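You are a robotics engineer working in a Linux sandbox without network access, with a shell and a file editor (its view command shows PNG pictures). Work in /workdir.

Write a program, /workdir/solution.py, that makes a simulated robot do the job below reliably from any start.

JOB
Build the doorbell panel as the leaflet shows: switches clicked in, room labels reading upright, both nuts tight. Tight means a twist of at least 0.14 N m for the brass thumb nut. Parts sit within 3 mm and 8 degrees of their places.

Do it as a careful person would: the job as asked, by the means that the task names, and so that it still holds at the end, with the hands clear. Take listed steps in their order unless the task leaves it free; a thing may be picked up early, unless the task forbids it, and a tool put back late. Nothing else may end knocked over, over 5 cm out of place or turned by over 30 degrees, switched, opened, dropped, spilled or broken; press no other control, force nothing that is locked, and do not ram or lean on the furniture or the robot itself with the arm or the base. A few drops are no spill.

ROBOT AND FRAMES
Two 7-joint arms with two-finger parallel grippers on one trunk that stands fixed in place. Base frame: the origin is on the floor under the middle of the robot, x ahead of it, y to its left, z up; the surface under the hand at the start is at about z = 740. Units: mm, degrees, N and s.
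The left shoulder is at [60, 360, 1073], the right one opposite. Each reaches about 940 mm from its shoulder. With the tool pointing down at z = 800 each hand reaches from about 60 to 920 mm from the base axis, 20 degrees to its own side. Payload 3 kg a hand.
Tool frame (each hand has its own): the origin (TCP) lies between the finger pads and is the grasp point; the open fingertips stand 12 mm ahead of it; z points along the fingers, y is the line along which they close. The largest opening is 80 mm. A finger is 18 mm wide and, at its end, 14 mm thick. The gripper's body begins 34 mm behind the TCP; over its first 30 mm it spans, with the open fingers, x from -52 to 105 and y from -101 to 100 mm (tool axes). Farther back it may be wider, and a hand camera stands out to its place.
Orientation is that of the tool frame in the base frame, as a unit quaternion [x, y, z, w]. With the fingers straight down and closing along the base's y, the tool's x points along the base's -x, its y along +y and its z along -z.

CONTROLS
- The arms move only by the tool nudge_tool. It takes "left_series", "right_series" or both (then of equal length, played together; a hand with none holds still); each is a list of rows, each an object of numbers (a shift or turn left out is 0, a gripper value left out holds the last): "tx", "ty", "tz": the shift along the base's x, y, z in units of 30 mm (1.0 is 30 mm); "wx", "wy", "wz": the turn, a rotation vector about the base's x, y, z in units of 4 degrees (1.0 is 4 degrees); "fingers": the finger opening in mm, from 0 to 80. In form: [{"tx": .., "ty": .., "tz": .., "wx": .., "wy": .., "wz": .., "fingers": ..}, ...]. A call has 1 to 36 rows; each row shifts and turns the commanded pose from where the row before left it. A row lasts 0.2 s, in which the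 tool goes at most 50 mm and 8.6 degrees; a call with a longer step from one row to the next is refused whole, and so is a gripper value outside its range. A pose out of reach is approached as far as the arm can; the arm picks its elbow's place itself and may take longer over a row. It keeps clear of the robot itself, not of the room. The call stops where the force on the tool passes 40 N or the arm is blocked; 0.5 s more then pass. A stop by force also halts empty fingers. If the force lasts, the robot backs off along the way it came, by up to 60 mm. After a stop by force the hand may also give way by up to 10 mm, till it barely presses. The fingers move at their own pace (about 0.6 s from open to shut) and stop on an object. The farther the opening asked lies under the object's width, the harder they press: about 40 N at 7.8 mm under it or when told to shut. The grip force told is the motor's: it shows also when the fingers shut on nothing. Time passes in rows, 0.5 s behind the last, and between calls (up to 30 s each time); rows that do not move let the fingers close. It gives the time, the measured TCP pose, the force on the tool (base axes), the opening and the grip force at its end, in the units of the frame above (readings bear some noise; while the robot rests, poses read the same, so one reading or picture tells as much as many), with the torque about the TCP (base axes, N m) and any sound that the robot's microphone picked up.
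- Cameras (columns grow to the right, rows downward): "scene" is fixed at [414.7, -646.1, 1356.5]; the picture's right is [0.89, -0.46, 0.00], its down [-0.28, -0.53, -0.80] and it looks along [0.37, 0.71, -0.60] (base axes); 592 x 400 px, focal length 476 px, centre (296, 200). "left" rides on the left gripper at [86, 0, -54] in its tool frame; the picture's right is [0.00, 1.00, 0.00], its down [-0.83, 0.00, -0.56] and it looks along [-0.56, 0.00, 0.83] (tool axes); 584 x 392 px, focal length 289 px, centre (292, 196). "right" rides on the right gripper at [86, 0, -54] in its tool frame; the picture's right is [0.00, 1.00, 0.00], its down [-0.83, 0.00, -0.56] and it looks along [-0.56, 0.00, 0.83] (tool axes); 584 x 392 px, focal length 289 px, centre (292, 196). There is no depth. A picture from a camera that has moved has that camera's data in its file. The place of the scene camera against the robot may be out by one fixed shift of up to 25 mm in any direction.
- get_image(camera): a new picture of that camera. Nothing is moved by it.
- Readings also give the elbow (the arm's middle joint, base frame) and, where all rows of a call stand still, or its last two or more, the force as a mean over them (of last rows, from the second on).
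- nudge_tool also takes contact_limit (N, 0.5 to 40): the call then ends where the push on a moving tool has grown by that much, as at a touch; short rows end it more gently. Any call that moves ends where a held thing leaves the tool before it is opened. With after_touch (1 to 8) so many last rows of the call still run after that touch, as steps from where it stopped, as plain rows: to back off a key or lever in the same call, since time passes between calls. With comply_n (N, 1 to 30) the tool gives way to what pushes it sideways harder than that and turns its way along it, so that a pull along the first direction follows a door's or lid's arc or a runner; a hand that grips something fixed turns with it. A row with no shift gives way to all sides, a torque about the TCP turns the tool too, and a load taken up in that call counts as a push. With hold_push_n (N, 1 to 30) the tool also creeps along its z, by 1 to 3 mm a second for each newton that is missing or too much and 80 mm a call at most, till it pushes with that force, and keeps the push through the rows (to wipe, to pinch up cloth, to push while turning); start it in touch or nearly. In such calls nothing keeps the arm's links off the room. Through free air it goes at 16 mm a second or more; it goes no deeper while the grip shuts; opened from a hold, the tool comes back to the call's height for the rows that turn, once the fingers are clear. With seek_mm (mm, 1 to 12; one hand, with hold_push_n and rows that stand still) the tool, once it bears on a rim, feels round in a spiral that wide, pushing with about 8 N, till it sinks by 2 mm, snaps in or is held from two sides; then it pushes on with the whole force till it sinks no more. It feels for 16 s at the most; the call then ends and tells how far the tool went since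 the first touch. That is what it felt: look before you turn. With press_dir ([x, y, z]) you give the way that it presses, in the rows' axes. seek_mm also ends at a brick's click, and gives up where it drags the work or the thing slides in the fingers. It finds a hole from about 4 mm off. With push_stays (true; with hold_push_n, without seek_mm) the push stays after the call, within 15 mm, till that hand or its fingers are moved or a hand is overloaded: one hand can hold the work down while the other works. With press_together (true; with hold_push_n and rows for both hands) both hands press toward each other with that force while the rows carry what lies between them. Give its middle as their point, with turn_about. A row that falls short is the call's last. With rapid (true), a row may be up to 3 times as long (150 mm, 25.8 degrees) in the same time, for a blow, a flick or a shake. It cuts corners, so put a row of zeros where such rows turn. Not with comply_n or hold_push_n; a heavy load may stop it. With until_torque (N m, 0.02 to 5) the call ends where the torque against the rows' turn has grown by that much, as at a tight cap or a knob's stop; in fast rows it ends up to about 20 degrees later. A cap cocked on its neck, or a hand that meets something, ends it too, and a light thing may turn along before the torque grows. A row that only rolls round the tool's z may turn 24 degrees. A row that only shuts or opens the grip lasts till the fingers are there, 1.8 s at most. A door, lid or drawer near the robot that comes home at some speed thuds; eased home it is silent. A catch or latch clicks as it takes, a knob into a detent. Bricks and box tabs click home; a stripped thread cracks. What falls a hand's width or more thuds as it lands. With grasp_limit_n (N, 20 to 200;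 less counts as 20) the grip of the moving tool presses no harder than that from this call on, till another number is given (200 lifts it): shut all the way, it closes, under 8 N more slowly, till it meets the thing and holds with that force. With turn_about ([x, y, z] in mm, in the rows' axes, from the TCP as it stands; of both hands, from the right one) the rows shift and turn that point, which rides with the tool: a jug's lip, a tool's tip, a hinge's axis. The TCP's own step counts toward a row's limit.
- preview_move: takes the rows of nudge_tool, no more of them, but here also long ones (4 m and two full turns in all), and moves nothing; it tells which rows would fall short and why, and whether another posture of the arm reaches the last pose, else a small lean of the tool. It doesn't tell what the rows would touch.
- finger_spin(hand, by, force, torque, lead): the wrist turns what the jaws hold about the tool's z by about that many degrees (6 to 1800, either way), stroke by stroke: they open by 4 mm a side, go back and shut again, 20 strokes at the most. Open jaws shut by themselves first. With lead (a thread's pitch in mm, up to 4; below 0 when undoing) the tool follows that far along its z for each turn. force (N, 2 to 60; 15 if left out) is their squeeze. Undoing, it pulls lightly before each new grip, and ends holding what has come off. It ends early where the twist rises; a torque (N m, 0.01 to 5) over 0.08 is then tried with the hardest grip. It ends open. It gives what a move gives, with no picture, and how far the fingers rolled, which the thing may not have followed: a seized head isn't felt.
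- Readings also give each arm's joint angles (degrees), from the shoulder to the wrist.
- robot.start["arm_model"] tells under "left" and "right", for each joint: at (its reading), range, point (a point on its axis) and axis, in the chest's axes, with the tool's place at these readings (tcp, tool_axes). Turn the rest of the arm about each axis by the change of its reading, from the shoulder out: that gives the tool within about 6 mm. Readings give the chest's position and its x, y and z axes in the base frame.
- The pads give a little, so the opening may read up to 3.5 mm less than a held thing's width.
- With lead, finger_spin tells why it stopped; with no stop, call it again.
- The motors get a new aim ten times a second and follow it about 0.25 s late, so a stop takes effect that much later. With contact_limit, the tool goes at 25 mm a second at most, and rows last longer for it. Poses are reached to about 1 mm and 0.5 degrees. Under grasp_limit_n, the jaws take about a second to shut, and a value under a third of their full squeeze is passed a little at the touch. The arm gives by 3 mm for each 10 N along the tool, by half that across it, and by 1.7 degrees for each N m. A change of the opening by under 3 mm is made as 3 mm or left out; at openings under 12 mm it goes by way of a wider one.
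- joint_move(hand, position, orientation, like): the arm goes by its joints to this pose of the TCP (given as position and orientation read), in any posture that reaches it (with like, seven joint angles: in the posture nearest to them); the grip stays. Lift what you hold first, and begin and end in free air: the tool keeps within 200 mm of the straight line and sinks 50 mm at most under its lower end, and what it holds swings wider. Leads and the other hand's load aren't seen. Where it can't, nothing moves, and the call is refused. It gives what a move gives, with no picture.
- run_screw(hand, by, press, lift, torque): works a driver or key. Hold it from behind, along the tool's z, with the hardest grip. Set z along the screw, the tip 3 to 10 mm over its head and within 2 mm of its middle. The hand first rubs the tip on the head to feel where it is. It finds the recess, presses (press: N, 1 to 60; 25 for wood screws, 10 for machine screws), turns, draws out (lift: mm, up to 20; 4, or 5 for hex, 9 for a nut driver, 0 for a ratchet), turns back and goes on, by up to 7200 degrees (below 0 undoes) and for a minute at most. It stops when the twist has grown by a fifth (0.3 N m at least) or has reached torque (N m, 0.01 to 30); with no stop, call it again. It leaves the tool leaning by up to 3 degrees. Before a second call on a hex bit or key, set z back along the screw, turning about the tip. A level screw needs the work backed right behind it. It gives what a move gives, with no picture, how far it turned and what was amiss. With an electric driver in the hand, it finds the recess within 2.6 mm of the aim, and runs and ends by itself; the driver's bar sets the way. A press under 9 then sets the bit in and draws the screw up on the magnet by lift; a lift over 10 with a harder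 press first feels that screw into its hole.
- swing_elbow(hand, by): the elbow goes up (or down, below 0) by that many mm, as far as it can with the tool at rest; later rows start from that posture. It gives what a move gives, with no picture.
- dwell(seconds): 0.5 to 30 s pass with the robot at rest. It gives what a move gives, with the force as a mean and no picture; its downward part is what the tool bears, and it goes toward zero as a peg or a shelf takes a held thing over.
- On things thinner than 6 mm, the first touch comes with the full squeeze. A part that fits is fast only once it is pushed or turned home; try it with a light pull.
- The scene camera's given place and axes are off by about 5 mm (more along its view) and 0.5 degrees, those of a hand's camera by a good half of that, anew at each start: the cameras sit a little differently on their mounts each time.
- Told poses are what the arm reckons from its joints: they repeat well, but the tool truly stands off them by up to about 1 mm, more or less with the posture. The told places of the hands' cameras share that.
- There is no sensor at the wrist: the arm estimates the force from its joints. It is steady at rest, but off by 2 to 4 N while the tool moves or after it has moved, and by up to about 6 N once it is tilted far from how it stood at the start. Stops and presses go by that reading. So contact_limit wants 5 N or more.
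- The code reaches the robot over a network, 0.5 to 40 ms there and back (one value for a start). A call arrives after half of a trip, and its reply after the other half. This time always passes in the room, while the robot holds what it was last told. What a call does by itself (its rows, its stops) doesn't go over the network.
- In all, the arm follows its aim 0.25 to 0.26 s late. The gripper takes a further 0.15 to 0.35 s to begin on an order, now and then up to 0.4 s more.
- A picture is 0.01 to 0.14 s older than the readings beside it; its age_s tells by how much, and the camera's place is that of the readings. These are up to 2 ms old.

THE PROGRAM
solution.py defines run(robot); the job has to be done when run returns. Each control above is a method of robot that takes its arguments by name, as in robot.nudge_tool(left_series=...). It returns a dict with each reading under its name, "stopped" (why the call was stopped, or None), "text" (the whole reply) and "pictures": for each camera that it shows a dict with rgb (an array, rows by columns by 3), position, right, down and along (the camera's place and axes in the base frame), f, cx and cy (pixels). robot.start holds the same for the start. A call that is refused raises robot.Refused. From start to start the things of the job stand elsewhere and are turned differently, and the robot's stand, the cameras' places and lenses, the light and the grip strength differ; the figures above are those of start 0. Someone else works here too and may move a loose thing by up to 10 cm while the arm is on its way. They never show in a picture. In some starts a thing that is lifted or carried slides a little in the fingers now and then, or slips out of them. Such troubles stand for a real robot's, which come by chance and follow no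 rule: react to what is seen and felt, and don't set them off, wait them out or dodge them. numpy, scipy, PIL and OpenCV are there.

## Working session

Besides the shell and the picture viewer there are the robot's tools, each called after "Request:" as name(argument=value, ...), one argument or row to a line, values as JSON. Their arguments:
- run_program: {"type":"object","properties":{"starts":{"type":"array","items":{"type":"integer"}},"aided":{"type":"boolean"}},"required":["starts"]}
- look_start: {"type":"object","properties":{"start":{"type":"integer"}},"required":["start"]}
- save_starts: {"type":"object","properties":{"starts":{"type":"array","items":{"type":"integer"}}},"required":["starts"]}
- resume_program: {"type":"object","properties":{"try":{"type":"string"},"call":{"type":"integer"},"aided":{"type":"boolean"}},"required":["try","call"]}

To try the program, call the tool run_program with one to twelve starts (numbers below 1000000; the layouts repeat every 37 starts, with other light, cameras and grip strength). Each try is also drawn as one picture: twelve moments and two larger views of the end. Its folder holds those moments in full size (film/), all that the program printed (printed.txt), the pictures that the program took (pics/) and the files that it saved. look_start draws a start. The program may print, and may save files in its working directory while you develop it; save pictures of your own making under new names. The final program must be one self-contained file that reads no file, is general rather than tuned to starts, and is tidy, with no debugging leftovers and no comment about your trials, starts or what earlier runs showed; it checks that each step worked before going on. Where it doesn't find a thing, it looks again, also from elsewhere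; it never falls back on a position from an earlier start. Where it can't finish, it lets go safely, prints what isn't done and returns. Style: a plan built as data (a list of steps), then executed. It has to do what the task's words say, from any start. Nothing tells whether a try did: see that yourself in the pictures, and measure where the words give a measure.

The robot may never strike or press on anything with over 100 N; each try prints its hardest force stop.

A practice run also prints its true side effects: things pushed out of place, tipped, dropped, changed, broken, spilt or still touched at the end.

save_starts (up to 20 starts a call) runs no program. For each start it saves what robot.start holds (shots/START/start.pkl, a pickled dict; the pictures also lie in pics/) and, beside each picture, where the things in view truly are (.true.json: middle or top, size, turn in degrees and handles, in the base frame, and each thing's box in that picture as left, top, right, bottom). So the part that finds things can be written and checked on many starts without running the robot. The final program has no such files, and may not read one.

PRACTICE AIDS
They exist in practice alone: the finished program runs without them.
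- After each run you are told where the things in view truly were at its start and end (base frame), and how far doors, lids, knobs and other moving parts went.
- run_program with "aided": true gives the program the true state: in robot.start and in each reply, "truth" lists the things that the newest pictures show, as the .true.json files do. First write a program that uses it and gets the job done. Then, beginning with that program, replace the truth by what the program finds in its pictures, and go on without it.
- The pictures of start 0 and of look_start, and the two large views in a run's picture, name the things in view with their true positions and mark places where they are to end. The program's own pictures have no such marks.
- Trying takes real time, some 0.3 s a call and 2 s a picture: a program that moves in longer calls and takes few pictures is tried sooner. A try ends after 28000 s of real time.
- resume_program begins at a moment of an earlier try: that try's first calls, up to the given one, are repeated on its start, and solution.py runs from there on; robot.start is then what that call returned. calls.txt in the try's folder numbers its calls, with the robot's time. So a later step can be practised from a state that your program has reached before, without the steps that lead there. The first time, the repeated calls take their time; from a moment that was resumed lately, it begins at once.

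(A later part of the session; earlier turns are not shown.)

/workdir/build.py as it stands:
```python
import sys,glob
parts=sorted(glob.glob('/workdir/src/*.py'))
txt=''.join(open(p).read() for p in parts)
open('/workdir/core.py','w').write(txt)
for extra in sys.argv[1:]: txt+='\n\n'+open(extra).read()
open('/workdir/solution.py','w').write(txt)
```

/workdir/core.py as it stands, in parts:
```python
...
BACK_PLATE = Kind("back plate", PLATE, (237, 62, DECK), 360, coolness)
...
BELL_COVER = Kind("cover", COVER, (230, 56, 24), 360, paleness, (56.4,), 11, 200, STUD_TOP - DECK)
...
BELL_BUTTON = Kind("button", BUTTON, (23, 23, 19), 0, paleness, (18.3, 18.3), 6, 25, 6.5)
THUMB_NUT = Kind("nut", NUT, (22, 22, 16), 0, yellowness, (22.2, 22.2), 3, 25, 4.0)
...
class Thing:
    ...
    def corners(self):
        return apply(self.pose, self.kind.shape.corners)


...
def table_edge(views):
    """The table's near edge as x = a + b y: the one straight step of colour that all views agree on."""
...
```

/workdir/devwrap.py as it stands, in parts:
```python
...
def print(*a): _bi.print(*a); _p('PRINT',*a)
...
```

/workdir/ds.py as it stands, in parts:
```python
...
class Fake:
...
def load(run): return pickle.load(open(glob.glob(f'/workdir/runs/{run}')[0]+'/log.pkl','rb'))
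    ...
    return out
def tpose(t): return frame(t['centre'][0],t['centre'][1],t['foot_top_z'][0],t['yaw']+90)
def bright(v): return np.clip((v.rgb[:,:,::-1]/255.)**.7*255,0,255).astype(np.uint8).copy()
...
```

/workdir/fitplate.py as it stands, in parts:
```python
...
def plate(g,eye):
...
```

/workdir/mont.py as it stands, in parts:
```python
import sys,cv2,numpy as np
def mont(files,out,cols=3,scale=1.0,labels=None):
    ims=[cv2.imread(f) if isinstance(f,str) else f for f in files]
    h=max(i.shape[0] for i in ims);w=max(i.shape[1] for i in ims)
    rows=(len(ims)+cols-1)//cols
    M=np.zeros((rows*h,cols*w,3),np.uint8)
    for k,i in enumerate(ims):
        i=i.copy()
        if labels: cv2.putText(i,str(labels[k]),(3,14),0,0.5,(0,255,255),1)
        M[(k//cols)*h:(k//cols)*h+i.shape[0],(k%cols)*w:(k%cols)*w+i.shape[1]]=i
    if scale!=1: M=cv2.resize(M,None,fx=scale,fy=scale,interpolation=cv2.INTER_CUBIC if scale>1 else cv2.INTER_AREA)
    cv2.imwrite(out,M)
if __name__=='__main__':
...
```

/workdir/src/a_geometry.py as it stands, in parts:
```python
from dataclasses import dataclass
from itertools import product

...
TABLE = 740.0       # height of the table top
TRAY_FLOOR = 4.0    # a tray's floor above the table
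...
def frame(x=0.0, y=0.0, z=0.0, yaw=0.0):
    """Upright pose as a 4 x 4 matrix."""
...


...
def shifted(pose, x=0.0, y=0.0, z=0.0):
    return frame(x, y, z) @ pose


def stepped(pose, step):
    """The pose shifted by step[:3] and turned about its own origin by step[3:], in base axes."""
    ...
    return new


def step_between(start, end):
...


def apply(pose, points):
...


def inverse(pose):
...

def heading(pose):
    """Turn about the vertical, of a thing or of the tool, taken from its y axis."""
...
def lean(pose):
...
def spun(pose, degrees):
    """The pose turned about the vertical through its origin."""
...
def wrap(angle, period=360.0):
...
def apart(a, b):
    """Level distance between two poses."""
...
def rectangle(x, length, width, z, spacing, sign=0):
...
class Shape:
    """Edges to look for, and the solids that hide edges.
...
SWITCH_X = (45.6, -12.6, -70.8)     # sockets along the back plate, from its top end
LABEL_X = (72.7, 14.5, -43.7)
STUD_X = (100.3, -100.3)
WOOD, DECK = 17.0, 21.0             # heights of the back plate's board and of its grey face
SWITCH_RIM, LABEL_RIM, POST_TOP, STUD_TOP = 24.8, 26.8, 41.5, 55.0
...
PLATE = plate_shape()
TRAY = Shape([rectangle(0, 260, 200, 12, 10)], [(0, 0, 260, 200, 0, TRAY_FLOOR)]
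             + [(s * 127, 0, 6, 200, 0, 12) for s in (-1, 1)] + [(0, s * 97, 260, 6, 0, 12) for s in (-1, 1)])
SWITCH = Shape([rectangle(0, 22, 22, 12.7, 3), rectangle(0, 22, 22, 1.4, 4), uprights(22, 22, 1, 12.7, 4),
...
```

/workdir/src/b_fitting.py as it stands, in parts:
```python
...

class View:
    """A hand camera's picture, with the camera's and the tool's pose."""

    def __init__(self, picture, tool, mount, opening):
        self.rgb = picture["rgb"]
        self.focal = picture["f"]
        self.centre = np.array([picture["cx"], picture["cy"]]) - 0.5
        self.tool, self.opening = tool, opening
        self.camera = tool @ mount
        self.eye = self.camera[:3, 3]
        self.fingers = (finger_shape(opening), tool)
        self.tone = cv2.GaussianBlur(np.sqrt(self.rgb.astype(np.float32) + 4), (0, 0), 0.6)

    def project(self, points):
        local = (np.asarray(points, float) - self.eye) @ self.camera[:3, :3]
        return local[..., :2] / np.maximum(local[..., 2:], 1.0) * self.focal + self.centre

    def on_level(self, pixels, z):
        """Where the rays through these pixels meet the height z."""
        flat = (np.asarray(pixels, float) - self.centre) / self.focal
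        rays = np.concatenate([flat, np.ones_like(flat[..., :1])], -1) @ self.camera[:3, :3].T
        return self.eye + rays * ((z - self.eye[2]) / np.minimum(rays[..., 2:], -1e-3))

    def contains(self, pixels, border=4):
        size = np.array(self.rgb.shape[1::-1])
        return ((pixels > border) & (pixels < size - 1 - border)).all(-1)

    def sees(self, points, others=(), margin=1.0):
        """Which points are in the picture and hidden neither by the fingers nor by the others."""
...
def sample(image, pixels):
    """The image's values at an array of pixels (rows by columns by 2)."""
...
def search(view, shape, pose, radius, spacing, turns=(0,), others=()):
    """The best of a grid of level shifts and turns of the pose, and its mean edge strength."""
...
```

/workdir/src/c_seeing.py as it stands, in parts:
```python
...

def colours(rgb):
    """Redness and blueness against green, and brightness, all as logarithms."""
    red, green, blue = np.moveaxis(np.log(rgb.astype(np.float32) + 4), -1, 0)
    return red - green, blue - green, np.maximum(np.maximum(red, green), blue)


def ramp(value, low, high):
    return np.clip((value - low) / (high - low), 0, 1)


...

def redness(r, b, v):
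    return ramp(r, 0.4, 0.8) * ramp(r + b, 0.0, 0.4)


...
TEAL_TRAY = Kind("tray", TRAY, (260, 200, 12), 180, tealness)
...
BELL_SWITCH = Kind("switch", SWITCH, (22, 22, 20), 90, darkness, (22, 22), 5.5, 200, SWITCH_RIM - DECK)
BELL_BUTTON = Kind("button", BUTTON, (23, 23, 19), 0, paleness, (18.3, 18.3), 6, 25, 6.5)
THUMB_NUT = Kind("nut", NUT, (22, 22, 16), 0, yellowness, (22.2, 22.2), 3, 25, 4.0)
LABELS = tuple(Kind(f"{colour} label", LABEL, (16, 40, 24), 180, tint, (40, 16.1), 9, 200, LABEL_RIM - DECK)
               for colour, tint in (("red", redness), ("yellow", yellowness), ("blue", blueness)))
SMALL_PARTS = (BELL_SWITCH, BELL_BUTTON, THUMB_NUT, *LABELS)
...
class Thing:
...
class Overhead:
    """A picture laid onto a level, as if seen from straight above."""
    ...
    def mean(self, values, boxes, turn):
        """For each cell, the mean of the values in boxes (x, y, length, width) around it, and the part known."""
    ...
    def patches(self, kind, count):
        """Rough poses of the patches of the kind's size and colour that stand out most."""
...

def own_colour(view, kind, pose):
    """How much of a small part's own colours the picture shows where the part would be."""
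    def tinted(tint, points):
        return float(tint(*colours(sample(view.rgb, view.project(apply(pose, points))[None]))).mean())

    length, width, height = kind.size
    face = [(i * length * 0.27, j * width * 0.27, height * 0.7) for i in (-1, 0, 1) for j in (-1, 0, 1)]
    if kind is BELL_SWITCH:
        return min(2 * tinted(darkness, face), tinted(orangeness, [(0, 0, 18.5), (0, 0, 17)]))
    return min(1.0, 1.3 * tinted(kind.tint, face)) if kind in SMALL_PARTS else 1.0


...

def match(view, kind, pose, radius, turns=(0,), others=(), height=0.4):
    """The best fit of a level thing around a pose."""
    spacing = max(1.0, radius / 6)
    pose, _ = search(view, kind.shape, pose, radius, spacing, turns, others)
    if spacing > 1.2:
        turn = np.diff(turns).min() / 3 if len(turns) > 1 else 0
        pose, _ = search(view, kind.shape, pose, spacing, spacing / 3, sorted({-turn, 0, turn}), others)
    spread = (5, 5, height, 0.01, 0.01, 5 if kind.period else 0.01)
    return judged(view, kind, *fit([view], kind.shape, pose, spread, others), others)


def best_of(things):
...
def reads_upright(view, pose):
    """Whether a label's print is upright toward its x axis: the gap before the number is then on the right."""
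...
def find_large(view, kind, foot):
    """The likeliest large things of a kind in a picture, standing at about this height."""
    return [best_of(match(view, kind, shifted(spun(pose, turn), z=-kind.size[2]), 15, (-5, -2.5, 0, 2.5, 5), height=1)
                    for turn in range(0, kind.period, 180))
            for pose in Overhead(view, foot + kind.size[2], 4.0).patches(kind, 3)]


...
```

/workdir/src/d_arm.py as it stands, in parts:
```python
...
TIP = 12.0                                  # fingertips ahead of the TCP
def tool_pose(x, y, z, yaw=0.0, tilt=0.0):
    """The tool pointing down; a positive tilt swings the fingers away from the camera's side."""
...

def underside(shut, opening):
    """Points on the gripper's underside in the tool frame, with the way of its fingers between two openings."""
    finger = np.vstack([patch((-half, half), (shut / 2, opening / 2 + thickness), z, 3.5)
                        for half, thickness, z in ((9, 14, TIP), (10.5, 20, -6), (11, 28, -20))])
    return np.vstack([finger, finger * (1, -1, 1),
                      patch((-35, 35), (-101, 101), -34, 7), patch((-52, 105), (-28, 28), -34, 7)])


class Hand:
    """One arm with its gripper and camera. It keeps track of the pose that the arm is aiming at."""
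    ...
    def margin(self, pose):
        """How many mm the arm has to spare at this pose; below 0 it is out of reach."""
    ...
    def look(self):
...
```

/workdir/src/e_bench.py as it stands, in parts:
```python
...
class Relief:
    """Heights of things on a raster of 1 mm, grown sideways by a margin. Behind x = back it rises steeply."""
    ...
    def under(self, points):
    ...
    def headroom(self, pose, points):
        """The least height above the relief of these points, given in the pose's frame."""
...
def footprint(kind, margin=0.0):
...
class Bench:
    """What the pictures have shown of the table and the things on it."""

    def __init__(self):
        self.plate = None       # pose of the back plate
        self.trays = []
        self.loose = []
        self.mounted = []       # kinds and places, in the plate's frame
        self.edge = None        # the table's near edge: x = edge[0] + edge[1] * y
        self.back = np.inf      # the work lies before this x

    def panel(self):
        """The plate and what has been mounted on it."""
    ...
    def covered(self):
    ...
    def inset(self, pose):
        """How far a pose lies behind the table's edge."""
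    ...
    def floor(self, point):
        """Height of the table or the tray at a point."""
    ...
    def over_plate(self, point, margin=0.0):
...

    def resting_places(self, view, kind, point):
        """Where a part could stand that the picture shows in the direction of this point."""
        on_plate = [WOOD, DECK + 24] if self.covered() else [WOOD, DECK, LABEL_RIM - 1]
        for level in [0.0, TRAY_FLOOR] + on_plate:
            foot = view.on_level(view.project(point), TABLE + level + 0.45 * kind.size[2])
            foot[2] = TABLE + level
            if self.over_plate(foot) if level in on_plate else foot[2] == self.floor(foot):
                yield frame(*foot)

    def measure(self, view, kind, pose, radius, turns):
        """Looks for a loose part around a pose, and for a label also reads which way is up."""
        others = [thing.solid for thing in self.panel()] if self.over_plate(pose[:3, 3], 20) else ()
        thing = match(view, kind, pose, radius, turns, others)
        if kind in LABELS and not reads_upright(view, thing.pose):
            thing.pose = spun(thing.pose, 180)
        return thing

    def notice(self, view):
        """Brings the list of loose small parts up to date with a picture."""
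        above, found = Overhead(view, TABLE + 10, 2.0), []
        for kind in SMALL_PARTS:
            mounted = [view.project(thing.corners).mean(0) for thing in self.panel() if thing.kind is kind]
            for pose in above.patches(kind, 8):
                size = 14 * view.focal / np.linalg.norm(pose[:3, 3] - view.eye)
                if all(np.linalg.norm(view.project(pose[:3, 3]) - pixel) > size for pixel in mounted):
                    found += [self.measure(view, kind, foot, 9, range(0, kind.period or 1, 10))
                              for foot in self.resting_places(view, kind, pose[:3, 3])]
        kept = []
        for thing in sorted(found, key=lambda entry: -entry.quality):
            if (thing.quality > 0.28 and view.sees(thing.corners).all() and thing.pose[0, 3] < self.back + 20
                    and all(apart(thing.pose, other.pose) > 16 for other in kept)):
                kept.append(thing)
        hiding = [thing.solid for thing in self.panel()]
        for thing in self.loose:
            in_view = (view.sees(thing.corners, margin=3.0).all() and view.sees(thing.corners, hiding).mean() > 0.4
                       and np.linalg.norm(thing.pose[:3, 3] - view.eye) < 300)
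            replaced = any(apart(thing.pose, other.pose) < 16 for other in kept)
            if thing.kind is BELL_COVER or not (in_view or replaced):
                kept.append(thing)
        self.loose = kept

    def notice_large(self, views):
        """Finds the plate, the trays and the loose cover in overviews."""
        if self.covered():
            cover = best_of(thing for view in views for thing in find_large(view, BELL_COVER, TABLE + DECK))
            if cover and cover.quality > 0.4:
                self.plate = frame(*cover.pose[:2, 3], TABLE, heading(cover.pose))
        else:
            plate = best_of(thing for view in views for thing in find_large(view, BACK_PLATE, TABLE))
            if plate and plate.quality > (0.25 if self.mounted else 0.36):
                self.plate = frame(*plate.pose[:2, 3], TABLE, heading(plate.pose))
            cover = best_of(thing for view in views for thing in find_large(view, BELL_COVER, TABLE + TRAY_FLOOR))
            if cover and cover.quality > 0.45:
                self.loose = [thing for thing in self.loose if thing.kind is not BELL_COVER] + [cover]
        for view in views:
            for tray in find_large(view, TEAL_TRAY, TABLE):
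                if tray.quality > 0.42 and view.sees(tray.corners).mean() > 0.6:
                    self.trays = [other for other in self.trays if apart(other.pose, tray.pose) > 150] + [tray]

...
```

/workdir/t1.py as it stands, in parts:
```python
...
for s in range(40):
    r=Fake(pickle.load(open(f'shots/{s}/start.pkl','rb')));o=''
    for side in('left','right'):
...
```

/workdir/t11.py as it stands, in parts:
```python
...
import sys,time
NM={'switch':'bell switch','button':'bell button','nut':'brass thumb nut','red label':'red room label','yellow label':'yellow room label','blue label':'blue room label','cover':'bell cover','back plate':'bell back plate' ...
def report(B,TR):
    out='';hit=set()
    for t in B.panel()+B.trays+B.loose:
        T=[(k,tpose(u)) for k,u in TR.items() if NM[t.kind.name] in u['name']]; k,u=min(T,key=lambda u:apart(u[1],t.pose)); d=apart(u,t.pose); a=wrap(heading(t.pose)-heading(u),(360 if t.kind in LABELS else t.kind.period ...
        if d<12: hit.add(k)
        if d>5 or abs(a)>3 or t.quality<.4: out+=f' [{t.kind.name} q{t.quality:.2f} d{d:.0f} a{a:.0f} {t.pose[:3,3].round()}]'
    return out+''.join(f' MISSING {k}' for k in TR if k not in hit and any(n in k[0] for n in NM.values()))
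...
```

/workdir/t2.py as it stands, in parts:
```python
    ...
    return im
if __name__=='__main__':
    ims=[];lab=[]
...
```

View /workdir/v/a.png

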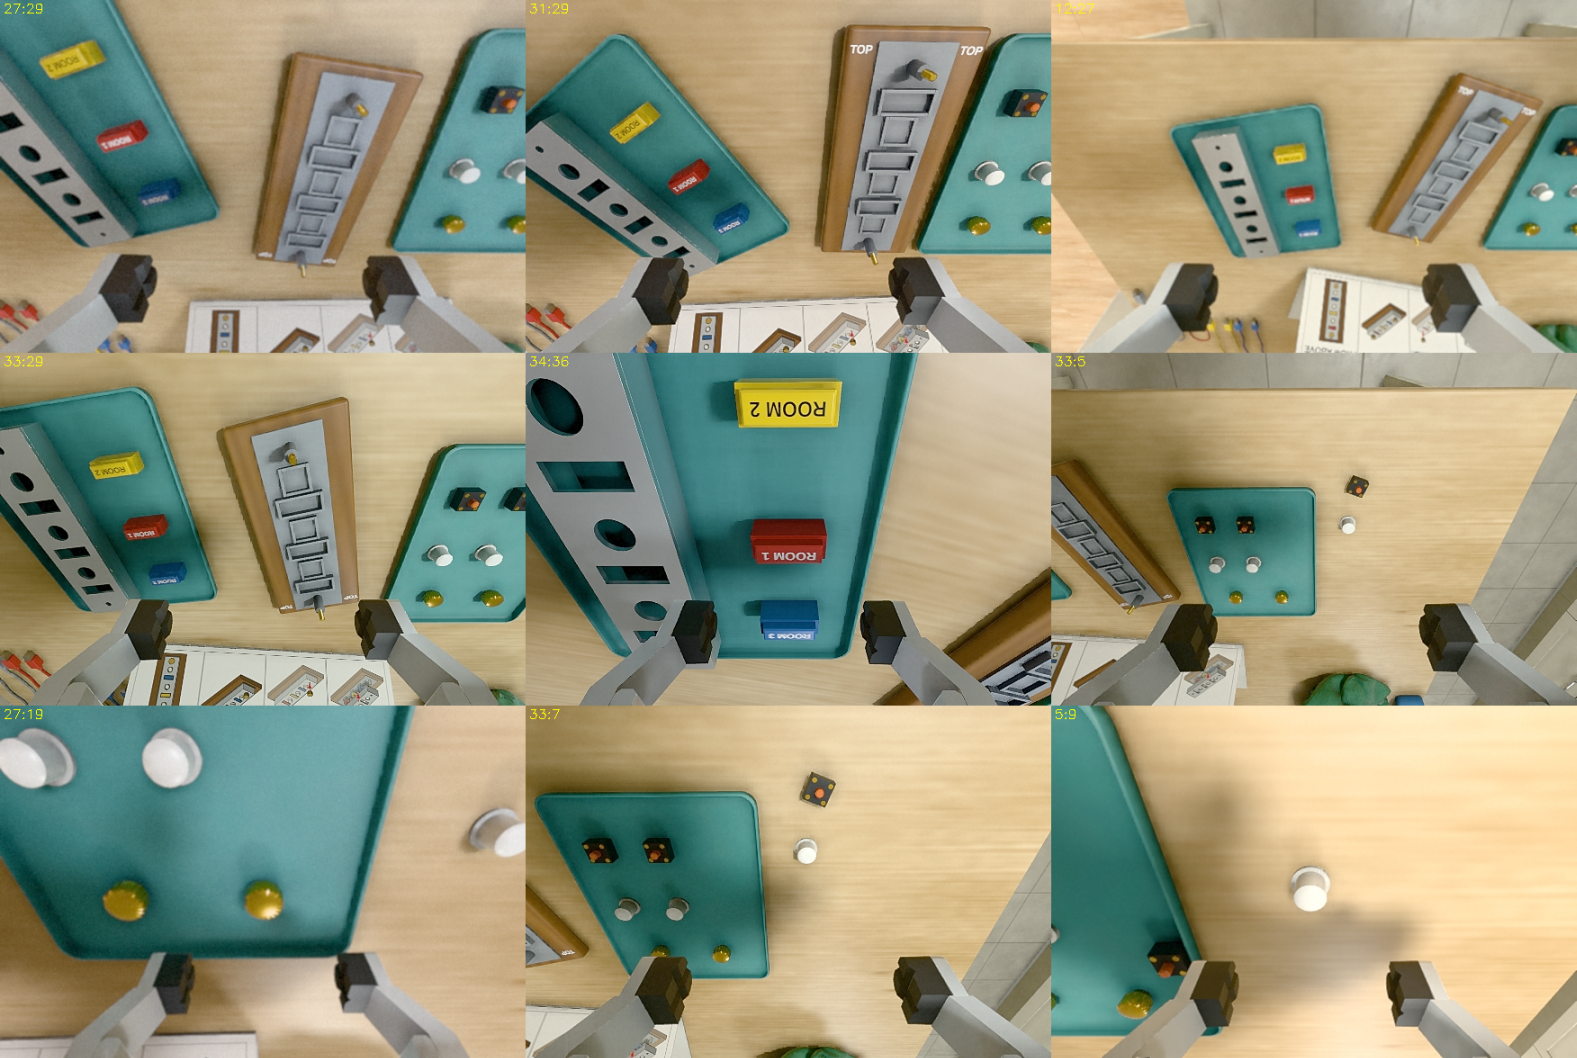

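```bash
cd /workdir && python3 - <<'E'
p='src/c_seeing.py'; s=open(p).read()
a=s.index("def own_colour("); b=s.index("def match(")
s=s[:a]+'''def silhouette(view, kind, pose, reach):
    """Slides a thing's silhouette over the picture by up to reach mm, to where its colour stands out most.

    The quality of the result is how much it stands out there."""
    middle = apply(pose, [0, 0, kind.size[2] / 2])
    centre, scale = view.project(middle), view.focal / np.linalg.norm(middle - view.eye)
    outlines = [view.project(apply(pose, hull)) - centre for hull in kind.shape.hulls]
    rim, slide = int(4 * scale) + 2, int(reach * scale)
    half = int(min(np.abs(np.vstack(outlines)).max(), 200)) + rim
    mask = np.zeros((2 * half + 1,) * 2, np.uint8)
    for outline in outlines:
        cv2.fillConvexPoly(mask, cv2.convexHull(np.round((outline + half) * 16).astype(np.int32)), 1, shift=4)
    gap = cv2.distanceTransform(1 - mask, cv2.DIST_L2, 3)
    ring = (gap > 1) & (gap < rim)
    window = cv2.getRectSubPix(view.tinted(kind.tint), (2 * (half + slide) + 1,) * 2,
                               tuple(np.clip(centre, 0, np.array(view.rgb.shape[1::-1]) - 1)))
    scores = cv2.matchTemplate(window, (mask / mask.sum() - ring / ring.sum()).astype(np.float32), cv2.TM_CCORR)
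    _, best, _, at = cv2.minMaxLoc(scores)
    return Thing(kind, shifted(pose, *(view.on_level(centre + at - slide, middle[2]) - middle)), best)


def judged(view, kind, pose, share, others=()):
    """A thing at this pose, with a quality from its edges and, if it is small, from its colour."""
    quality = share * search(view, kind.shape, pose, 0, 1.0, others=others)[1]
    if kind in SMALL_PARTS:
        quality = np.sqrt(quality * max(0.0, silhouette(view, kind, pose, 0).quality))
    if kind is BELL_SWITCH:
        stem = view.project(apply(pose, [[(0, 0, 18.5), (0, 0, 17)]]))
        quality *= 0.3 + 0.7 * sample(view.tinted(orangeness), stem).mean()
    return Thing(kind, pose, float(quality))


'''+s[b:]
s=s.replace('''def redness(r''','''def brassiness(r, b, v):
    return ramp(b, -0.9, -1.6) * ramp(r, 0.5, 0.33) * ramp(v, 3.2, 3.9)


def redness(r''').replace("0, yellowness, (22.2","0, brassiness, (22.2")
a=s.index("def colours("); b=s.index("def ramp(")
col=s[a:b]; s=s[:a]+s[b:]
s=s.replace('''    """The likeliest large things of a kind in a picture, standing at about this height."""
    return [best_of(match(view, kind,''','''    """The likeliest large things of a kind in a picture, standing at about this height."""
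    edges = view.reduced(tealness) if kind is TEAL_TRAY else view
    return [best_of(match(edges, kind,''')
open(p,'w').write(s)
p='src/b_fitting.py'; s=open(p).read()
s=s.replace("class View:",col+"class View:")
s=s.replace('''(0, 0), 0.6)

''','''(0, 0), 0.6)
        self.tints = {}

    def tinted(self, tint):
        """How much each pixel has of a colour."""
        if tint not in self.tints:
            self.tints[tint] = tint(*colours(cv2.GaussianBlur(self.rgb, (0, 0), 0.6))).astype(np.float32)
        return self.tints[tint]

    def reduced(self, tint):
        """The same view with no edges but those of one colour."""
        view = copy(self)
        view.tone = np.dstack([5 * self.tinted(tint)] * 3)
        return view

''',1)
open(p,'w').write(s)
p='src/a_geometry.py'; s=open(p).read()
s=s.replace("from dataclasses","from copy import copy\nfrom dataclasses")
s=s.replace("TRAY = Shape([rectangle(0, 260, 200, 12, 10)], [(0, 0, 260, 200, 0, TRAY_FLOOR)]\n             + [(s * 127, 0, 6, 200, 0, 12) for s in (-1, 1)] + [(0, s * 97, 260, 6, 0, 12) for s in (-1, 1)])",
"TRAY = Shape([rectangle(0, 260, 200, 10, 10, 1)], [(0, 0, 258, 198, 0, TRAY_FLOOR)]\n             + [(s * 127.5, 0, 4.8, 199.8, 0, 12) for s in (-1, 1)]\n             + [(0, s * 97.5, 259.8, 4.8, 0, 12) for s in (-1, 1)])")
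s=s.replace("rectangle(0, 260, 200, 10, 10, 1)","rectangle(0, 260, 200, 12, 10, 1)")
open(p,'w').write(s)
p='src/e_bench.py'; s=open(p).read()
a=s.index("    def resting_places("); b=s.index("        kept = []")
s=s[:a]+'''    def resting_places(self, view, kind, point):
        """Where a part could stand that the picture shows in the direction of this point."""
        on_plate = [WOOD, DECK + 24] if self.covered() else [WOOD, DECK, LABEL_RIM - 1]
        for level in [0.0, TRAY_FLOOR] + on_plate * (kind in self.strays):
            foot = view.on_level(view.project(point), TABLE + level + 0.45 * kind.size[2])
            foot[2] = TABLE + level
            if self.over_plate(foot) if level in on_plate else foot[2] == self.floor(foot):
                if level in on_plate or not self.over_plate(foot):
                    yield frame(*foot)

    def measure(self, view, kind, pose, radius=4):
        """Looks for a loose part around a pose, and for a label also reads which way is up."""
        others = [thing.solid for thing in self.panel()] if self.over_plate(pose[:3, 3], 20) else ()
        turns = (0,) if not kind.period else (-8, -4, 0, 4, 8)
        thing = match(view, kind, pose, radius, turns, others)
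        if kind in LABELS and not reads_upright(view, thing.pose):
            thing.pose = spun(thing.pose, 180)
        return thing

    def notice(self, view):
        """Brings the list of loose small parts up to date with a picture."""
        above, found = Overhead(view, TABLE + 10, 2.0), []
        for kind in SMALL_PARTS:
            mounted = [view.project(thing.corners).mean(0) for thing in self.panel() if thing.kind is kind]
            for pose in above.patches(kind, 8):
                size = 14 * view.focal / np.linalg.norm(pose[:3, 3] - view.eye)
                if any(np.linalg.norm(view.project(pose[:3, 3]) - pixel) < size for pixel in mounted):
                    continue
                for foot in self.resting_places(view, kind, pose[:3, 3]):
                    rough = best_of(silhouette(view, kind, spun(foot, turn), 18)
                                    for turn in range(0, kind.period or 1, 10))
                    if rough.quality > 0.1:
                        tries = (0, 22.5, 45, 67.5) if kind is BELL_SWITCH else (0,)
                        found.append(best_of(self.measure(view, kind, spun(rough.pose, turn)) for turn in tries))
'''+s[b:]
s=s.replace("        self.mounted = [] ","        self.strays = set()     # kinds of which one may have come to lie on the plate\n        self.mounted = [] ")
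s=s.replace("thing.quality > 0.28 and view.sees","thing.quality > 0.3 and view.sees")
open(p,'w').write(s)
p='t11.py'; s=open(p).read()
s=s.replace("if d>5 or abs(a)>3 or t.quality<.4","if d>7 or abs(a)>3 or t.quality<.5")
open(p,'w').write(s)
E
python3 build.py
export OMP_NUM_THREADS=1 OPENBLAS_NUM_THREADS=1
time (python3 t11.py 3 5 9 13 17 22 >o1 & python3 t11.py 25 27 31 33 34 12 >o2; wait); cat o1 o2
```

```text
3 8s 7s  [switch q0.46 d0 a-2 [720.  62. 744.]] [switch q0.44 d0 a-2 [720. 120. 744.]]
     [switch q0.46 d0 a-2 [720.  62. 744.]] [switch q0.44 d0 a-2 [720. 120. 744.]]
5 7s 6s 
    
9 8s 8s  [switch q0.47 d2 a-5 [678. 126. 744.]] [button q0.31 d433 a-0 [ 794. -306.  744.]]
     [switch q0.47 d2 a-5 [678. 126. 744.]]
13 8s 9s 
    
17 8s 9s 
    
22 8s 7s  [tray q0.67 d11 a-0 [737. 163. 740.]] [switch q0.49 d4 a-1 [667. 109. 744.]]
     [tray q0.67 d11 a-0 [737. 163. 740.]] [nut q0.30 d368 a-0 [ 672. -206.  744.]] [switch q0.49 d4 a-1 [667. 109. 744.]] MISSING ('yellow room label', (672.0, -195.0, 756.0))
25 8s 8s 
    
27 8s 7s  [blue label q0.46 d1 a-0 [ 771. -312.  744.]] [nut q0.31 d435 a-0 [ 644. -368.  744.]] [switch q0.50 d5 a-1 [671.  75. 744.]] [nut q0.48 d6 a0 [824. 115. 744.]] [button q0.32 d410 a-0 [ 792. -396.  744.]] [button q0.49 d3 a0 [785. 234. 740.]] [button q0.39 d255 a-0 [ 890. -198.  740.]] [button q0.37 d227 a0 [ 897. -157.  740.]]
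     [button q0.44 d4 a0 [786. 236. 740.]] [button q0.39 d255 a-0 [ 890. -198.  740.]] [button q0.37 d227 a0 [ 897. -157.  740.]] MISSING ('bell button', (745.0, 12.0, 753.0))
31 9s 7s  [nut q0.39 d404 a0 [ 699. -355.  744.]]
     [nut q0.31 d403 a-0 [ 692. -353.  744.]] MISSING ('yellow room label', (687.0, -342.0, 756.0))
33 8s 7s 
    
34 9s 10s  [button q0.31 d413 a0 [ 795. -198.  744.]]
     MISSING ('bell button', (745.0, 270.0, 753.0))
12 11s 10s 
     MISSING ('bell button', (745.0, 162.0, 753.0))
real	3m10.943s
user	6m3.023s
sys	0m2.432s
```

```bash
cd /workdir && python3 - <<'E'
p='src/e_bench.py'; s=open(p).read()
a=s.index("        kept = []"); b=s.index("    def notice_large")
s=s[:a]+'''        found = [thing for thing in found if thing.quality > 0.3 and view.sees(thing.corners).all()
                 and thing.pose[0, 3] < self.back + 20]
        found += [thing for thing in self.loose if not self.is_gone(view, thing)
                  and not any(other.kind is thing.kind and apart(thing.pose, other.pose) < 16 for other in found)]
        self.loose = []
        for thing in sorted(found, key=lambda entry: -entry.quality):
            if all(apart(thing.pose, other.pose) > 18 for other in self.loose):
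                self.loose.append(thing)

    def is_gone(self, view, thing):
        """Whether the picture shows that a small part is no longer where it was."""
        return (thing.kind in SMALL_PARTS and view.sees(thing.corners, margin=3.0).all()
                and view.sees(thing.corners, [other.solid for other in self.panel()]).mean() > 0.4
                and silhouette(view, thing.kind, thing.pose, 6).quality < 0.12)

'''+s[b:]
open(p,'w').write(s)
E
cat > src/f_grips.py <<'E'


# ---------------------------------------------------------------- choosing grips and places

SPARE_REACH = 3.0       # mm that an arm must have to spare
SPARE_ROOM = 2.0        # mm that the gripper must keep above anything


@dataclass
class Grip:
    """A way to take a thing, and where the thing is to go."""
    hand: Hand
    tool: np.ndarray
    width: float
    opening: float
    cost: float
    spot: np.ndarray = None     # the thing's pose at a halfway stop, if it needs one

    def fits(self, relief, tool):
        return (self.hand.margin(tool) > SPARE_REACH
                and relief.headroom(tool, underside(self.width, self.opening)) > SPARE_ROOM)


def grips(hands, thing, tilts, lengthwise):
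    """The ways to take a thing, the best first."""
    kind, options = thing.kind, []
    turns = range(0, 360, 15) if not kind.period else range(0, 360, 90 if lengthwise or kind.period == 90 else 180)
    offsets = (0, -30, 30, -60, 60) if kind is BELL_COVER else (0,)
    for hand, turn, tilt, slack, higher, offset in product(hands, turns, tilts, (11, 7, 4), (0, 2, 4), offsets):
        yaw = wrap(turn + heading(thing.pose) * bool(kind.period))
        cost = (abs(yaw) / 30 + abs(tilt) / 2 + (11 - slack) / 2 + 2.5 * higher + abs(offset) / 5
                + hands.index(hand) - hand.outward * thing.pose[1, 3] / 300)
        options.append((cost, hand, yaw, kind.widths[turn % 180 == 90], tilt, slack, higher, offset))
    for cost, hand, yaw, width, tilt, slack, higher, offset in sorted(options, key=lambda option: option[0]):
        tool = tool_pose(*apply(thing.pose, [offset, 0, 0]), yaw, tilt)
        tool[:2, 3] -= 6.0 * tool[:2, 2]
        tool[2, 3] += kind.tips + higher + TIP * np.cos(np.radians(tilt)) + 9 * abs(np.sin(np.radians(tilt)))
        yield Grip(hand, tool, width, width + 2 * slack, cost)


def in_hand(thing, tool):
    """The thing's pose in the tool frame once the fingers have centred it and turned it square to them."""
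    off = wrap(heading(thing.pose) - heading(tool), 90)
    alike = thing.kind.period in (0, 90)
    held = inverse(tool) @ frame(*thing.pose[:3, 3], heading(tool) if alike else heading(thing.pose) - off)
    held[1, 3] = 0.0
    return held


def tool_at(hand, kind, held, seat):
    """The tool's pose that brings a held thing to its seat, the way round that suits the wrist best."""
    turns = (0, 180) if kind.period in (0, 90) else (0,)
    return min((spun(seat, turn) @ inverse(held) for turn in turns), key=lambda tool: abs(wrap(heading(tool))))


def direct_grip(hands, thing, seat, relief):
    """The best grip with which one hand can take the thing and also put it into its seat."""
    for grip in grips(hands, thing, (0,), False):
        there = tool_at(grip.hand, thing.kind, in_hand(thing, grip.tool), seat)
        if grip.hand.margin(there) > SPARE_REACH and grip.fits(relief, grip.tool):
            return grip
    return None


def free_spots(bench, thing, near):
    """Poses for the thing on flat ground with nothing close by, those nearest to a pose first."""
    relief, ground = Relief(bench.panel() + bench.trays + [other for other in bench.loose if other is not thing], 6), None
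    ground = footprint(thing.kind, 2.0)
    spots = [frame(x, y, 0, heading(thing.pose)) for x in range(560, 860, 10) for y in range(-420, 421, 10)]
    for spot in sorted(spots, key=lambda pose: apart(pose, near)):
        spot[2, 3] = bench.floor(spot[:3, 3])
        if bench.inset(spot) > 50 and (np.abs(relief.under(apply(spot, ground)) - spot[2, 3]) < 1.5).all():
            yield spot


def relay_grip(hands, bench, thing, seat, relief):
    """The best grip with which the thing can be moved to where a direct grip is possible."""
    able = [hand for hand in hands if hand.margin(tool_pose(*seat[:3, 3] + (0, 0, 20))) > SPARE_REACH]
    tried = set()
    for grip in grips(hands, thing, range(-32, 33, 4), True):
        if grip.hand in tried or not grip.fits(relief, grip.tool):
            continue
        tried.add(grip.hand)
        held = inverse(grip.tool) @ thing.pose
        for spot in free_spots(bench, thing, thing.pose):
            if (any(hand.margin(tool_pose(*spot[:3, 3] + (0, 0, 20))) > 20 for hand in able)
                    and grip.fits(relief, spot @ inverse(held))):
                onward = direct_grip(hands, Thing(thing.kind, spot), seat, relief)
                if onward and onward.cost < 5:
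                    grip.spot = spot
                    return grip
    return None


def berth(hands, bench):
    """Where to slide the plate, along a free way, so that the hands reach its places."""
    relief, ground = Relief(bench.trays + bench.loose, 4), footprint(BACK_PLATE)
    near_end = -np.sign(bench.plate[0, 0])
    options = []
    for along, across, turn in product(range(0, 261, 10), range(-40, 41, 10), range(-12, 13, 4)):
        goal = bench.plate @ frame(near_end * along, across, 0, turn)
        if bench.inset(goal) > 70:
            spare = np.array([[hand.margin(goal @ tool_pose(x, 0, 45) @ frame(yaw=90 + 90 * near_end)) for hand in hands]
                              for x in SWITCH_X + LABEL_X + STUD_X])
            cost = (20 * max(0, 12 - spare.max(1).min()) + 8 * (spare[:6] < 8).sum()
                    + max(0, 110 - bench.inset(goal)) / 3 + along / 20 + abs(across) / 3 + abs(turn) / 2)
            options.append((cost, goal))

    def crowding(pose):
        return (relief.under(apply(pose, ground)) > TABLE + 1).sum()

    for _, goal in sorted(options, key=lambda option: option[0]):
        step = step_between(bench.plate, goal)
        if all(crowding(stepped(bench.plate, t * step)) <= crowding(bench.plate) for t in np.linspace(0, 1, 20)):
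            return goal
    return bench.plate
E
sed -i 's/    relief, ground = Relief(bench.panel() + bench.trays + \[other for other in bench.loose if other is not thing\], 6), None/    relief = bench.relief(6, thing)/' src/f_grips.py
python3 build.py
cat > t13.py <<'E'
from ds import *
import json,time
NM={'bell switch':BELL_SWITCH,'bell button':BELL_BUTTON,'brass thumb nut':THUMB_NUT,'red room label':LABELS[0],'yellow room label':LABELS[1],'blue room label':LABELS[2],'bell cover':BELL_COVER}
def bench_of(s):
    st=pickle.load(open(f'shots/{s}/start.pkl','rb')); H=[Hand(Fake(st),x) for x in('left','right')]; T={}
    for g in glob.glob(f'shots/{s}/**/*.true.json',recursive=True):
        j=json.load(open(g)); j=j if isinstance(j,list) else j.get('things',j)
        for t in j:
            if 'foot_top_z' in t: T[t['name'],tuple(t['centre'])]=t
    B=Bench()
    for t in T.values():
        if 'back plate' in t['name']: B.plate=tpose(t)
        elif 'tray' in t['name']: B.trays.append(Thing(TEAL_TRAY,tpose(t)))
        elif t['name'] in NM: B.loose.append(Thing(NM[t['name']],tpose(t)))
    B.back=max(t.corners[:,0].max() for t in B.panel()+B.trays)
    vs=[]
    for h in H:
        p=st['pictures'][h.side]; h.robot.next=dict(pictures={h.side:p}); vs.append(h.look())
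    es=[e for e in(table_edge([v]) for v in vs) if e is not None and abs(e[1])<.035]
    B.edge=min(es) if es else (545,0)
    return H,B,len(es)
if __name__=='__main__':
  for s in range(37):
    H,B,n=bench_of(s); t0=time.time(); g=berth(H,B); st=step_between(B.plate,g); B.plate=g
    sp=np.array([[h.margin(g@tool_pose(x,0,45)@frame(yaw=0 if g[0,0]>0 else 180)) for h in H] for x in SWITCH_X+LABEL_X+STUD_X])
    out=f'{s} e{B.edge[0]:.0f}({n}) y{g[1,3]:.0f} in{B.inset(g):.0f} d{st[[0,1,5]].round()} spare{sp.max(1).min():.0f} n{len(B.loose)}'
    for t in B.loose:
        x=max(SWITCH_X,key=lambda x:x*g[0,0]) if t.kind in(BELL_SWITCH,BELL_BUTTON) else LABEL_X[LABELS.index(t.kind)] if t.kind in LABELS else 0 if t.kind is BELL_COVER else 100*np.sign(g[0,0])
        seat=g@frame(x,0,DECK); R=B.relief(2,t); gr=direct_grip(H,t,seat,R)
        if gr and gr.cost<4: continue
        gr=gr or relay_grip(H,B,t,seat,R)
        out+=f' [{t.kind.name[:3]} '+('NONE]' if not gr else f'{gr.hand.side[0]} y{heading(gr.tool):.0f} t{lean(gr.tool):.0f}'+(f' +{gr.tool[2,3]-t.pose[2,3]-t.kind.tips-12:.0f} s{(gr.opening-gr.width)/2:.0f}' if gr.spot is None else f' R{apart(gr.spot,t.pose):.0f}')+']')
    print(out,f'{time.time()-t0:.0f}s',flush=True)
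E
time python3 t13.py
```

```text
0 e540(2) y-73 in110 d[-70.   2.   4.] spare49 n12 [nut l y-0 t4 R228] [nut l y-0 t12 R231] 1s
1 e542(1) y-28 in127 d[-90.   0.   0.] spare16 n12 [swi l y71 t4 R7] [nut l y-0 t0 R193] [nut l y-0 t4 R180] 1s
2 e538(1) y-55 in128 d[-40.  -6.   0.] spare25 n12 [but l y75 t20 R14] [nut l y-0 t0 R193] [nut l y-0 t4 R180] 2s
3 e590(2) y-96 in96 d[-118.  -21.    0.] spare21 n12 [but l y-0 t0 R326] [but l y-0 t0 R155] [but l y-0 t0 R155] [swi l y-68 t20 R259] [swi l y-0 t0 R42] [nut l y-0 t16 R193] [nut l y-0 t24 R180] 2s
4 e544(2) y-97 in95 d[-110.   -4.    4.] spare66 n12 [but l y75 t16 R19] [nut l y-0 t16 R230] [nut l y-0 t20 R227] 1s
5 e534(2) y-28 in130 d[-48.  15.   0.] spare37 n12 [swi l y-87 t20 R15] [nut l y-0 t0 R193] [nut l y-0 t4 R180] 1s
6 e534(2) y-50 in130 d[-140.  -10.    0.] spare27 n12 [nut l y-0 t0 R193] [nut l y-0 t4 R180] 1s
7 e546(2) y27 in125 d[-90.  -8.   0.] spare18 n12 1s
8 e540(2) y-75 in107 d[-110.    4.    4.] spare53 n12 [nut l y-0 t0 R129] [nut l y-0 t4 R106] 1s
9 e542(2) y-17 in126 d[-70.   7.   0.] spare17 n12 [but l y-90 t0 +0 s7] [nut l y15 t0 R228] [nut l y-0 t4 R227] 1s
10 e542(2) y-62 in110 d[-130.   -5.    0.] spare45 n12 [nut l y-0 t0 R193] [nut l y-0 t4 R180] 1s
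11 e540(1) y-33 in123 d[-150.    5.    0.] spare25 n12 [nut l y-0 t0 R193] [nut l y-0 t4 R180] 1s
12 e536(2) y23 in131 d[-48.  15.   0.] spare12 n12 0s
13 e540(1) y74 in111 d[-139.   15.    0.] spare46 n12 [but l y60 t4 R46] 1s
14 e546(1) y-26 in119 d[-129.   14.    0.] spare24 n12 [nut l y-0 t0 R193] [nut l y-0 t4 R180] 1s
15 e544(2) y-86 in92 d[-90.   6.   0.] spare72 n12 [swi l y59 t0 +0 s4] [nut l y-0 t0 R180] [nut l y-0 t8 R180] 1s
16 e536(2) y-16 in129 d[-129.   14.    0.] spare19 n12 [swi l y-79 t8 R15] [nut l y-0 t0 R193] [nut l y-0 t4 R180] 1s
17 e534(1) y70 in115 d[-120.    6.    0.] spare49 n12 [but NONE] [blu r y14 t8 R38] 2s
18 e536(2) y-70 in121 d[-119.  -17.    0.] spare39 n12 [nut l y-0 t0 R193] [nut l y-0 t4 R172] 1s
19 e540(1) y27 in133 d[-100.   -9.    0.] spare16 n12 1s
20 e540(1) y42 in126 d[-107.   25.    0.] spare17 n12 1s
21 e546(2) y-26 in123 d[-88.  19.   0.] spare26 n12 [nut l y-0 t0 R193] [nut l y-0 t4 R180] 1s
22 e538(2) y-20 in135 d[-68.  17.   0.] spare22 n12 [swi NONE] [nut l y-0 t0 R193] [nut l y-0 t4 R180] 1s
23 e540(2) y30 in132 d[-60.  -6.   0.] spare20 n12 1s
24 e536(1) y-116 in112 d[-90.  -5.   0.] spare67 n12 [swi l y-68 t24 R7] [nut l y-0 t4 R192] [nut l y-15 t8 R193] 2s
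25 e548(1) y28 in114 d[-128.  -23.    0.] spare30 n12 1s
26 e534(2) y-114 in113 d[-50.  -1.   0.] spare68 n12 [nut l y-0 t4 R121] [nut l y-15 t12 R110] 1s
27 e536(2) y-119 in102 d[-129.   18.    0.] spare85 n12 [nut l y-0 t4 R121] [nut l y-15 t12 R110] 1s
28 e540(2) y71 in114 d[-129.   18.    0.] spare43 n12 [swi l y-100 t12 R11] 1s
29 e538(2) y-21 in131 d[-90.   8.   0.] spare17 n12 [swi l y-102 t12 R14] [nut l y-0 t0 R193] [nut l y-0 t4 R180] 1s
30 e546(2) y-43 in113 d[-130.    9.    0.] spare34 n12 [nut l y-0 t0 R193] [nut l y-0 t4 R180] 1s
31 e542(2) y-101 in114 d[-80.   1.   0.] spare56 n12 [but l y-90 t0 R67] [but l y-0 t0 R36] [swi l y-77 t0 R103] [nut l y-0 t4 R121] [nut l y-15 t12 R110] 1s
32 e542(2) y-14 in125 d[-140.    7.    0.] spare14 n12 [nut l y-0 t0 R193] [nut l y-0 t4 R180] 2s
33 e546(2) y-159 in97 d[-112.   -7.    0.] spare81 n12 [but l y-0 t0 R104] [but l y-0 t0 R159] [but l y-0 t8 R160] [swi l y-21 t0 R65] [nut l y-15 t16 R234] [nut l y150 t28 R244] 2s
34 e532(1) y98 in105 d[-170.   12.   -4.] spare68 n12 1s
35 e532(2) y-10 in130 d[-90.   2.   0.] spare16 n12 1s
36 e548(2) y-2 in111 d[-140.   10.    0.] spare17 n12 [swi l y-57 t4 R18] [nut l y-0 t4 R20] 2s
real	0m52.200s
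user	0m51.727s
sys	0m0.914s
```

```bash
cd /workdir && python3 - <<'E'
p='src/f_grips.py'; s=open(p).read()
s=s.replace("SPARE_ROOM = 2.0 ","SPARE_ROOM = 1.5 ")
s=s.replace("offsets = (0, -30, 30, -60, 60) if kind is BELL_COVER else (0,)","offsets = (0, -30, 30, -60, 60) if kind is BELL_COVER else (0, -4, 4)")
s=s.replace('''        cost = (abs(yaw) / 30 + abs(tilt) / 2 + (11 - slack) / 2 + 2.5 * higher + abs(offset) / 5
                + hands.index(hand) - hand.outward * thing.pose[1, 3] / 300)
        options.append((cost, hand, yaw, kind.widths[turn % 180 == 90], tilt, slack, higher, offset))
    for cost, hand, yaw, width, tilt, slack, higher, offset in sorted(options, key=lambda option: option[0]):
        tool = tool_pose(*apply(thing.pose, [offset, 0, 0]), yaw, tilt)
        tool[:2, 3] -= 6.0 * tool[:2, 2]
''','''        cost = abs(yaw) / 30 + abs(tilt) / 2 + (11 - slack) / 2 + 2.5 * higher + 1.5 * abs(offset) ** 0.5
        rank = cost + hands.index(hand) - hand.outward * thing.pose[1, 3] / 300
        options.append((rank, cost, hand, yaw, kind.widths[turn % 180 == 90], tilt, slack, higher, offset))
    for _, cost, hand, yaw, width, tilt, slack, higher, offset in sorted(options, key=lambda option: option[0]):
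        tool = tool_pose(*thing.pose[:3, 3], yaw, tilt)
        tool[:2, 3] += offset * tool[:2, 0] - 6.0 * tool[:2, 2]
''')
s=s.replace("8 * (spare[:6] < 8).sum()","8 * (spare < 8).sum()")
s=s.replace('''        return (self.hand.margin(tool) > SPARE_REACH
                and relief.headroom(tool, underside(self.width, self.opening)) > SPARE_ROOM)''','''        return (self.hand.margin(tool) > SPARE_REACH
                and relief.headroom(tool, underside(self.width, self.opening)) > SPARE_ROOM)''')
open(p,'w').write(s)
p='src/d_arm.py'; s=open(p).read()
s=s.replace("def underside(","@lru_cache(maxsize=None)\ndef underside(")
open(p,'w').write(s)
p='src/a_geometry.py'; s=open(p).read()
s=s.replace("from itertools","from functools import lru_cache\nfrom itertools")
open(p,'w').write(s)
p='t13.py'; s=open(p).read()
s=s.replace("        gr=gr or relay_grip(H,B,t,seat,R)\n","""        gr=gr or relay_grip(H,B,t,seat,R)
        if t.kind is THUMB_NUT and gr and lean(gr.tool)<13: out+=' N'; continue
        L=min((inverse(u.pose)@t.pose for u in B.trays),key=lambda p:abs(p[1,3]))
        if t.kind is not THUMB_NUT and gr and gr.cost<4: out+=' R'; continue
        out+=f' <{L[0,3]:.0f},{L[1,3]:.0f},{heading(L):.0f}>'
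""").replace("""f' +{gr.tool[2,3]-t.pose[2,3]-t.kind.tips-12:.0f} s{(gr.opening-gr.width)/2:.0f}' if gr.spot is None else f' R{apart(gr.spot,t.pose):.0f}')""","""f' +{gr.tool[2,3]-t.pose[2,3]-t.kind.tips-12:.0f} s{(gr.opening-gr.width)/2:.0f} o{apart(gr.tool,t.pose):.0f}')+('' if gr.spot is None else f' R{apart(gr.spot,t.pose):.0f}')""")
open(p,'w').write(s)
E
python3 build.py; python3 t13.py
```

```text
0 e540(2) y-73 in110 d[-70.   2.   4.] spare49 n12 N N 1s
1 e542(1) y-28 in107 d[-110.    0.    0.] spare34 n12 <-14,77,-19> [swi l y71 t0 +0 s7 o4] 1s
2 e538(1) y-58 in108 d[-59.  -9.   4.] spare43 n12 <67,116,142> [but l y75 t16 +2 s11 o2 R14] 1s
3 e590(2) y-96 in96 d[-118.  -21.    0.] spare21 n12 R R R <1,118,112> [swi l y-68 t0 +0 s4 o4 R259] R <75,40,180> [nut l y-0 t16 +2 s11 o2 R193] <75,-40,180> [nut l y-0 t24 +3 s11 o2 R180] 3s
4 e544(2) y-97 in95 d[-110.   -4.    4.] spare66 n12 <12,83,61> [but l y75 t0 +0 s11 o4] <76,40,180> [nut l y-0 t16 +2 s11 o2 R230] <75,-40,180> [nut l y-0 t20 +2 s11 o2 R227] 2s
5 e534(2) y-20 in102 d[-77.  23.   0.] spare59 n12 <22,85,-87> [swi l y-87 t0 +0 s11 o4] 1s
6 e534(2) y-51 in110 d[-160.  -11.    4.] spare43 n12 1s
7 e546(2) y25 in95 d[-120.  -10.    0.] spare43 n12 1s
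8 e540(2) y-75 in107 d[-110.    4.    4.] spare53 n12 N N 2s
9 e542(2) y-15 in106 d[-90.   9.   0.] spare34 n12 <90,77,-171> [but l y-90 t0 +0 s7 o0] N 1s
10 e542(2) y-62 in90 d[-150.   -5.    0.] spare63 n12 1s
11 e540(1) y-32 in103 d[-170.    6.    0.] spare43 n12 1s
12 e536(2) y26 in122 d[-57.  18.   0.] spare20 n12 1s
13 e540(1) y74 in111 d[-139.   15.    0.] spare46 n12 <100,86,153> [but l y-0 t0 +4 s11 o0] 1s
14 e546(1) y-24 in99 d[-149.   16.    0.] spare41 n12 1s
15 e544(2) y-86 in92 d[-90.   6.   0.] spare72 n12 <18,69,-31> [swi l y59 t0 +0 s11 o4] N N 1s
16 e536(2) y-14 in110 d[-149.   16.    0.] spare36 n12 <89,116,11> [swi l y-79 t0 +0 s11 o4] 1s
17 e534(1) y71 in95 d[-140.    7.   -4.] spare66 n12 <107,83,68> [but l y-0 t0 +4 s11 o0] <70,50,0> [blu r y14 t8 +1 s7 o1 R38] 1s
18 e536(2) y-72 in101 d[-139.  -19.    4.] spare56 n12 1s
19 e540(1) y25 in103 d[-130.  -11.    0.] spare42 n12 1s
20 e540(1) y46 in106 d[-127.   29.    0.] spare36 n12 1s
21 e546(2) y-20 in94 d[-117.   25.    0.] spare50 n12 1s
22 e538(2) y-13 in106 d[-97.  24.   0.] spare45 n12 <-110,70,137> [swi l y-43 t4 +5 s4 o4 R18] 1s
23 e540(2) y27 in102 d[-90.  -9.   0.] spare45 n12 1s
24 e536(1) y-116 in112 d[-90.  -5.   0.] spare67 n12 <-64,118,-154> [swi l y-68 t20 +2 s4 o2 R7] N N 2s
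25 e548(1) y28 in114 d[-128.  -23.    0.] spare30 n12 1s
26 e534(2) y-114 in113 d[-50.  -1.   0.] spare68 n12 N N 2s
27 e536(2) y-119 in102 d[-129.   18.    0.] spare85 n12 N N 2s
28 e540(2) y72 in104 d[-139.   19.   -8.] spare50 n12 <-59,80,-10> [swi l y-100 t0 +0 s11 o4] 1s
29 e538(2) y-19 in111 d[-110.   10.    0.] spare34 n12 <-94,116,-102> [swi l y-102 t0 +0 s11 o4] 1s
30 e546(2) y-43 in113 d[-130.    9.    0.] spare34 n12 N N 2s
31 e542(2) y-101 in114 d[-80.   1.   0.] spare56 n12 R R R N N 2s
32 e542(2) y-13 in115 d[-150.    8.    4.] spare20 n12 1s
33 e546(2) y-159 in97 d[-112.   -7.    0.] spare81 n12 R R <1,-58,180> [but l y-0 t8 +1 s11 o1 R160] R <75,41,180> [nut l y-15 t16 +2 s11 o2 R234] <75,-39,180> [nut l y150 t28 +3 s11 o3 R244] 4s
34 e532(1) y98 in105 d[-170.   12.   -4.] spare68 n12 1s
35 e532(2) y-10 in120 d[-100.    2.    0.] spare24 n12 1s
36 e548(2) y-2 in111 d[-140.   10.    0.] spare17 n12 <-85,78,-57> [swi l y-57 t4 +5 s11 o0 R18] 1s
```

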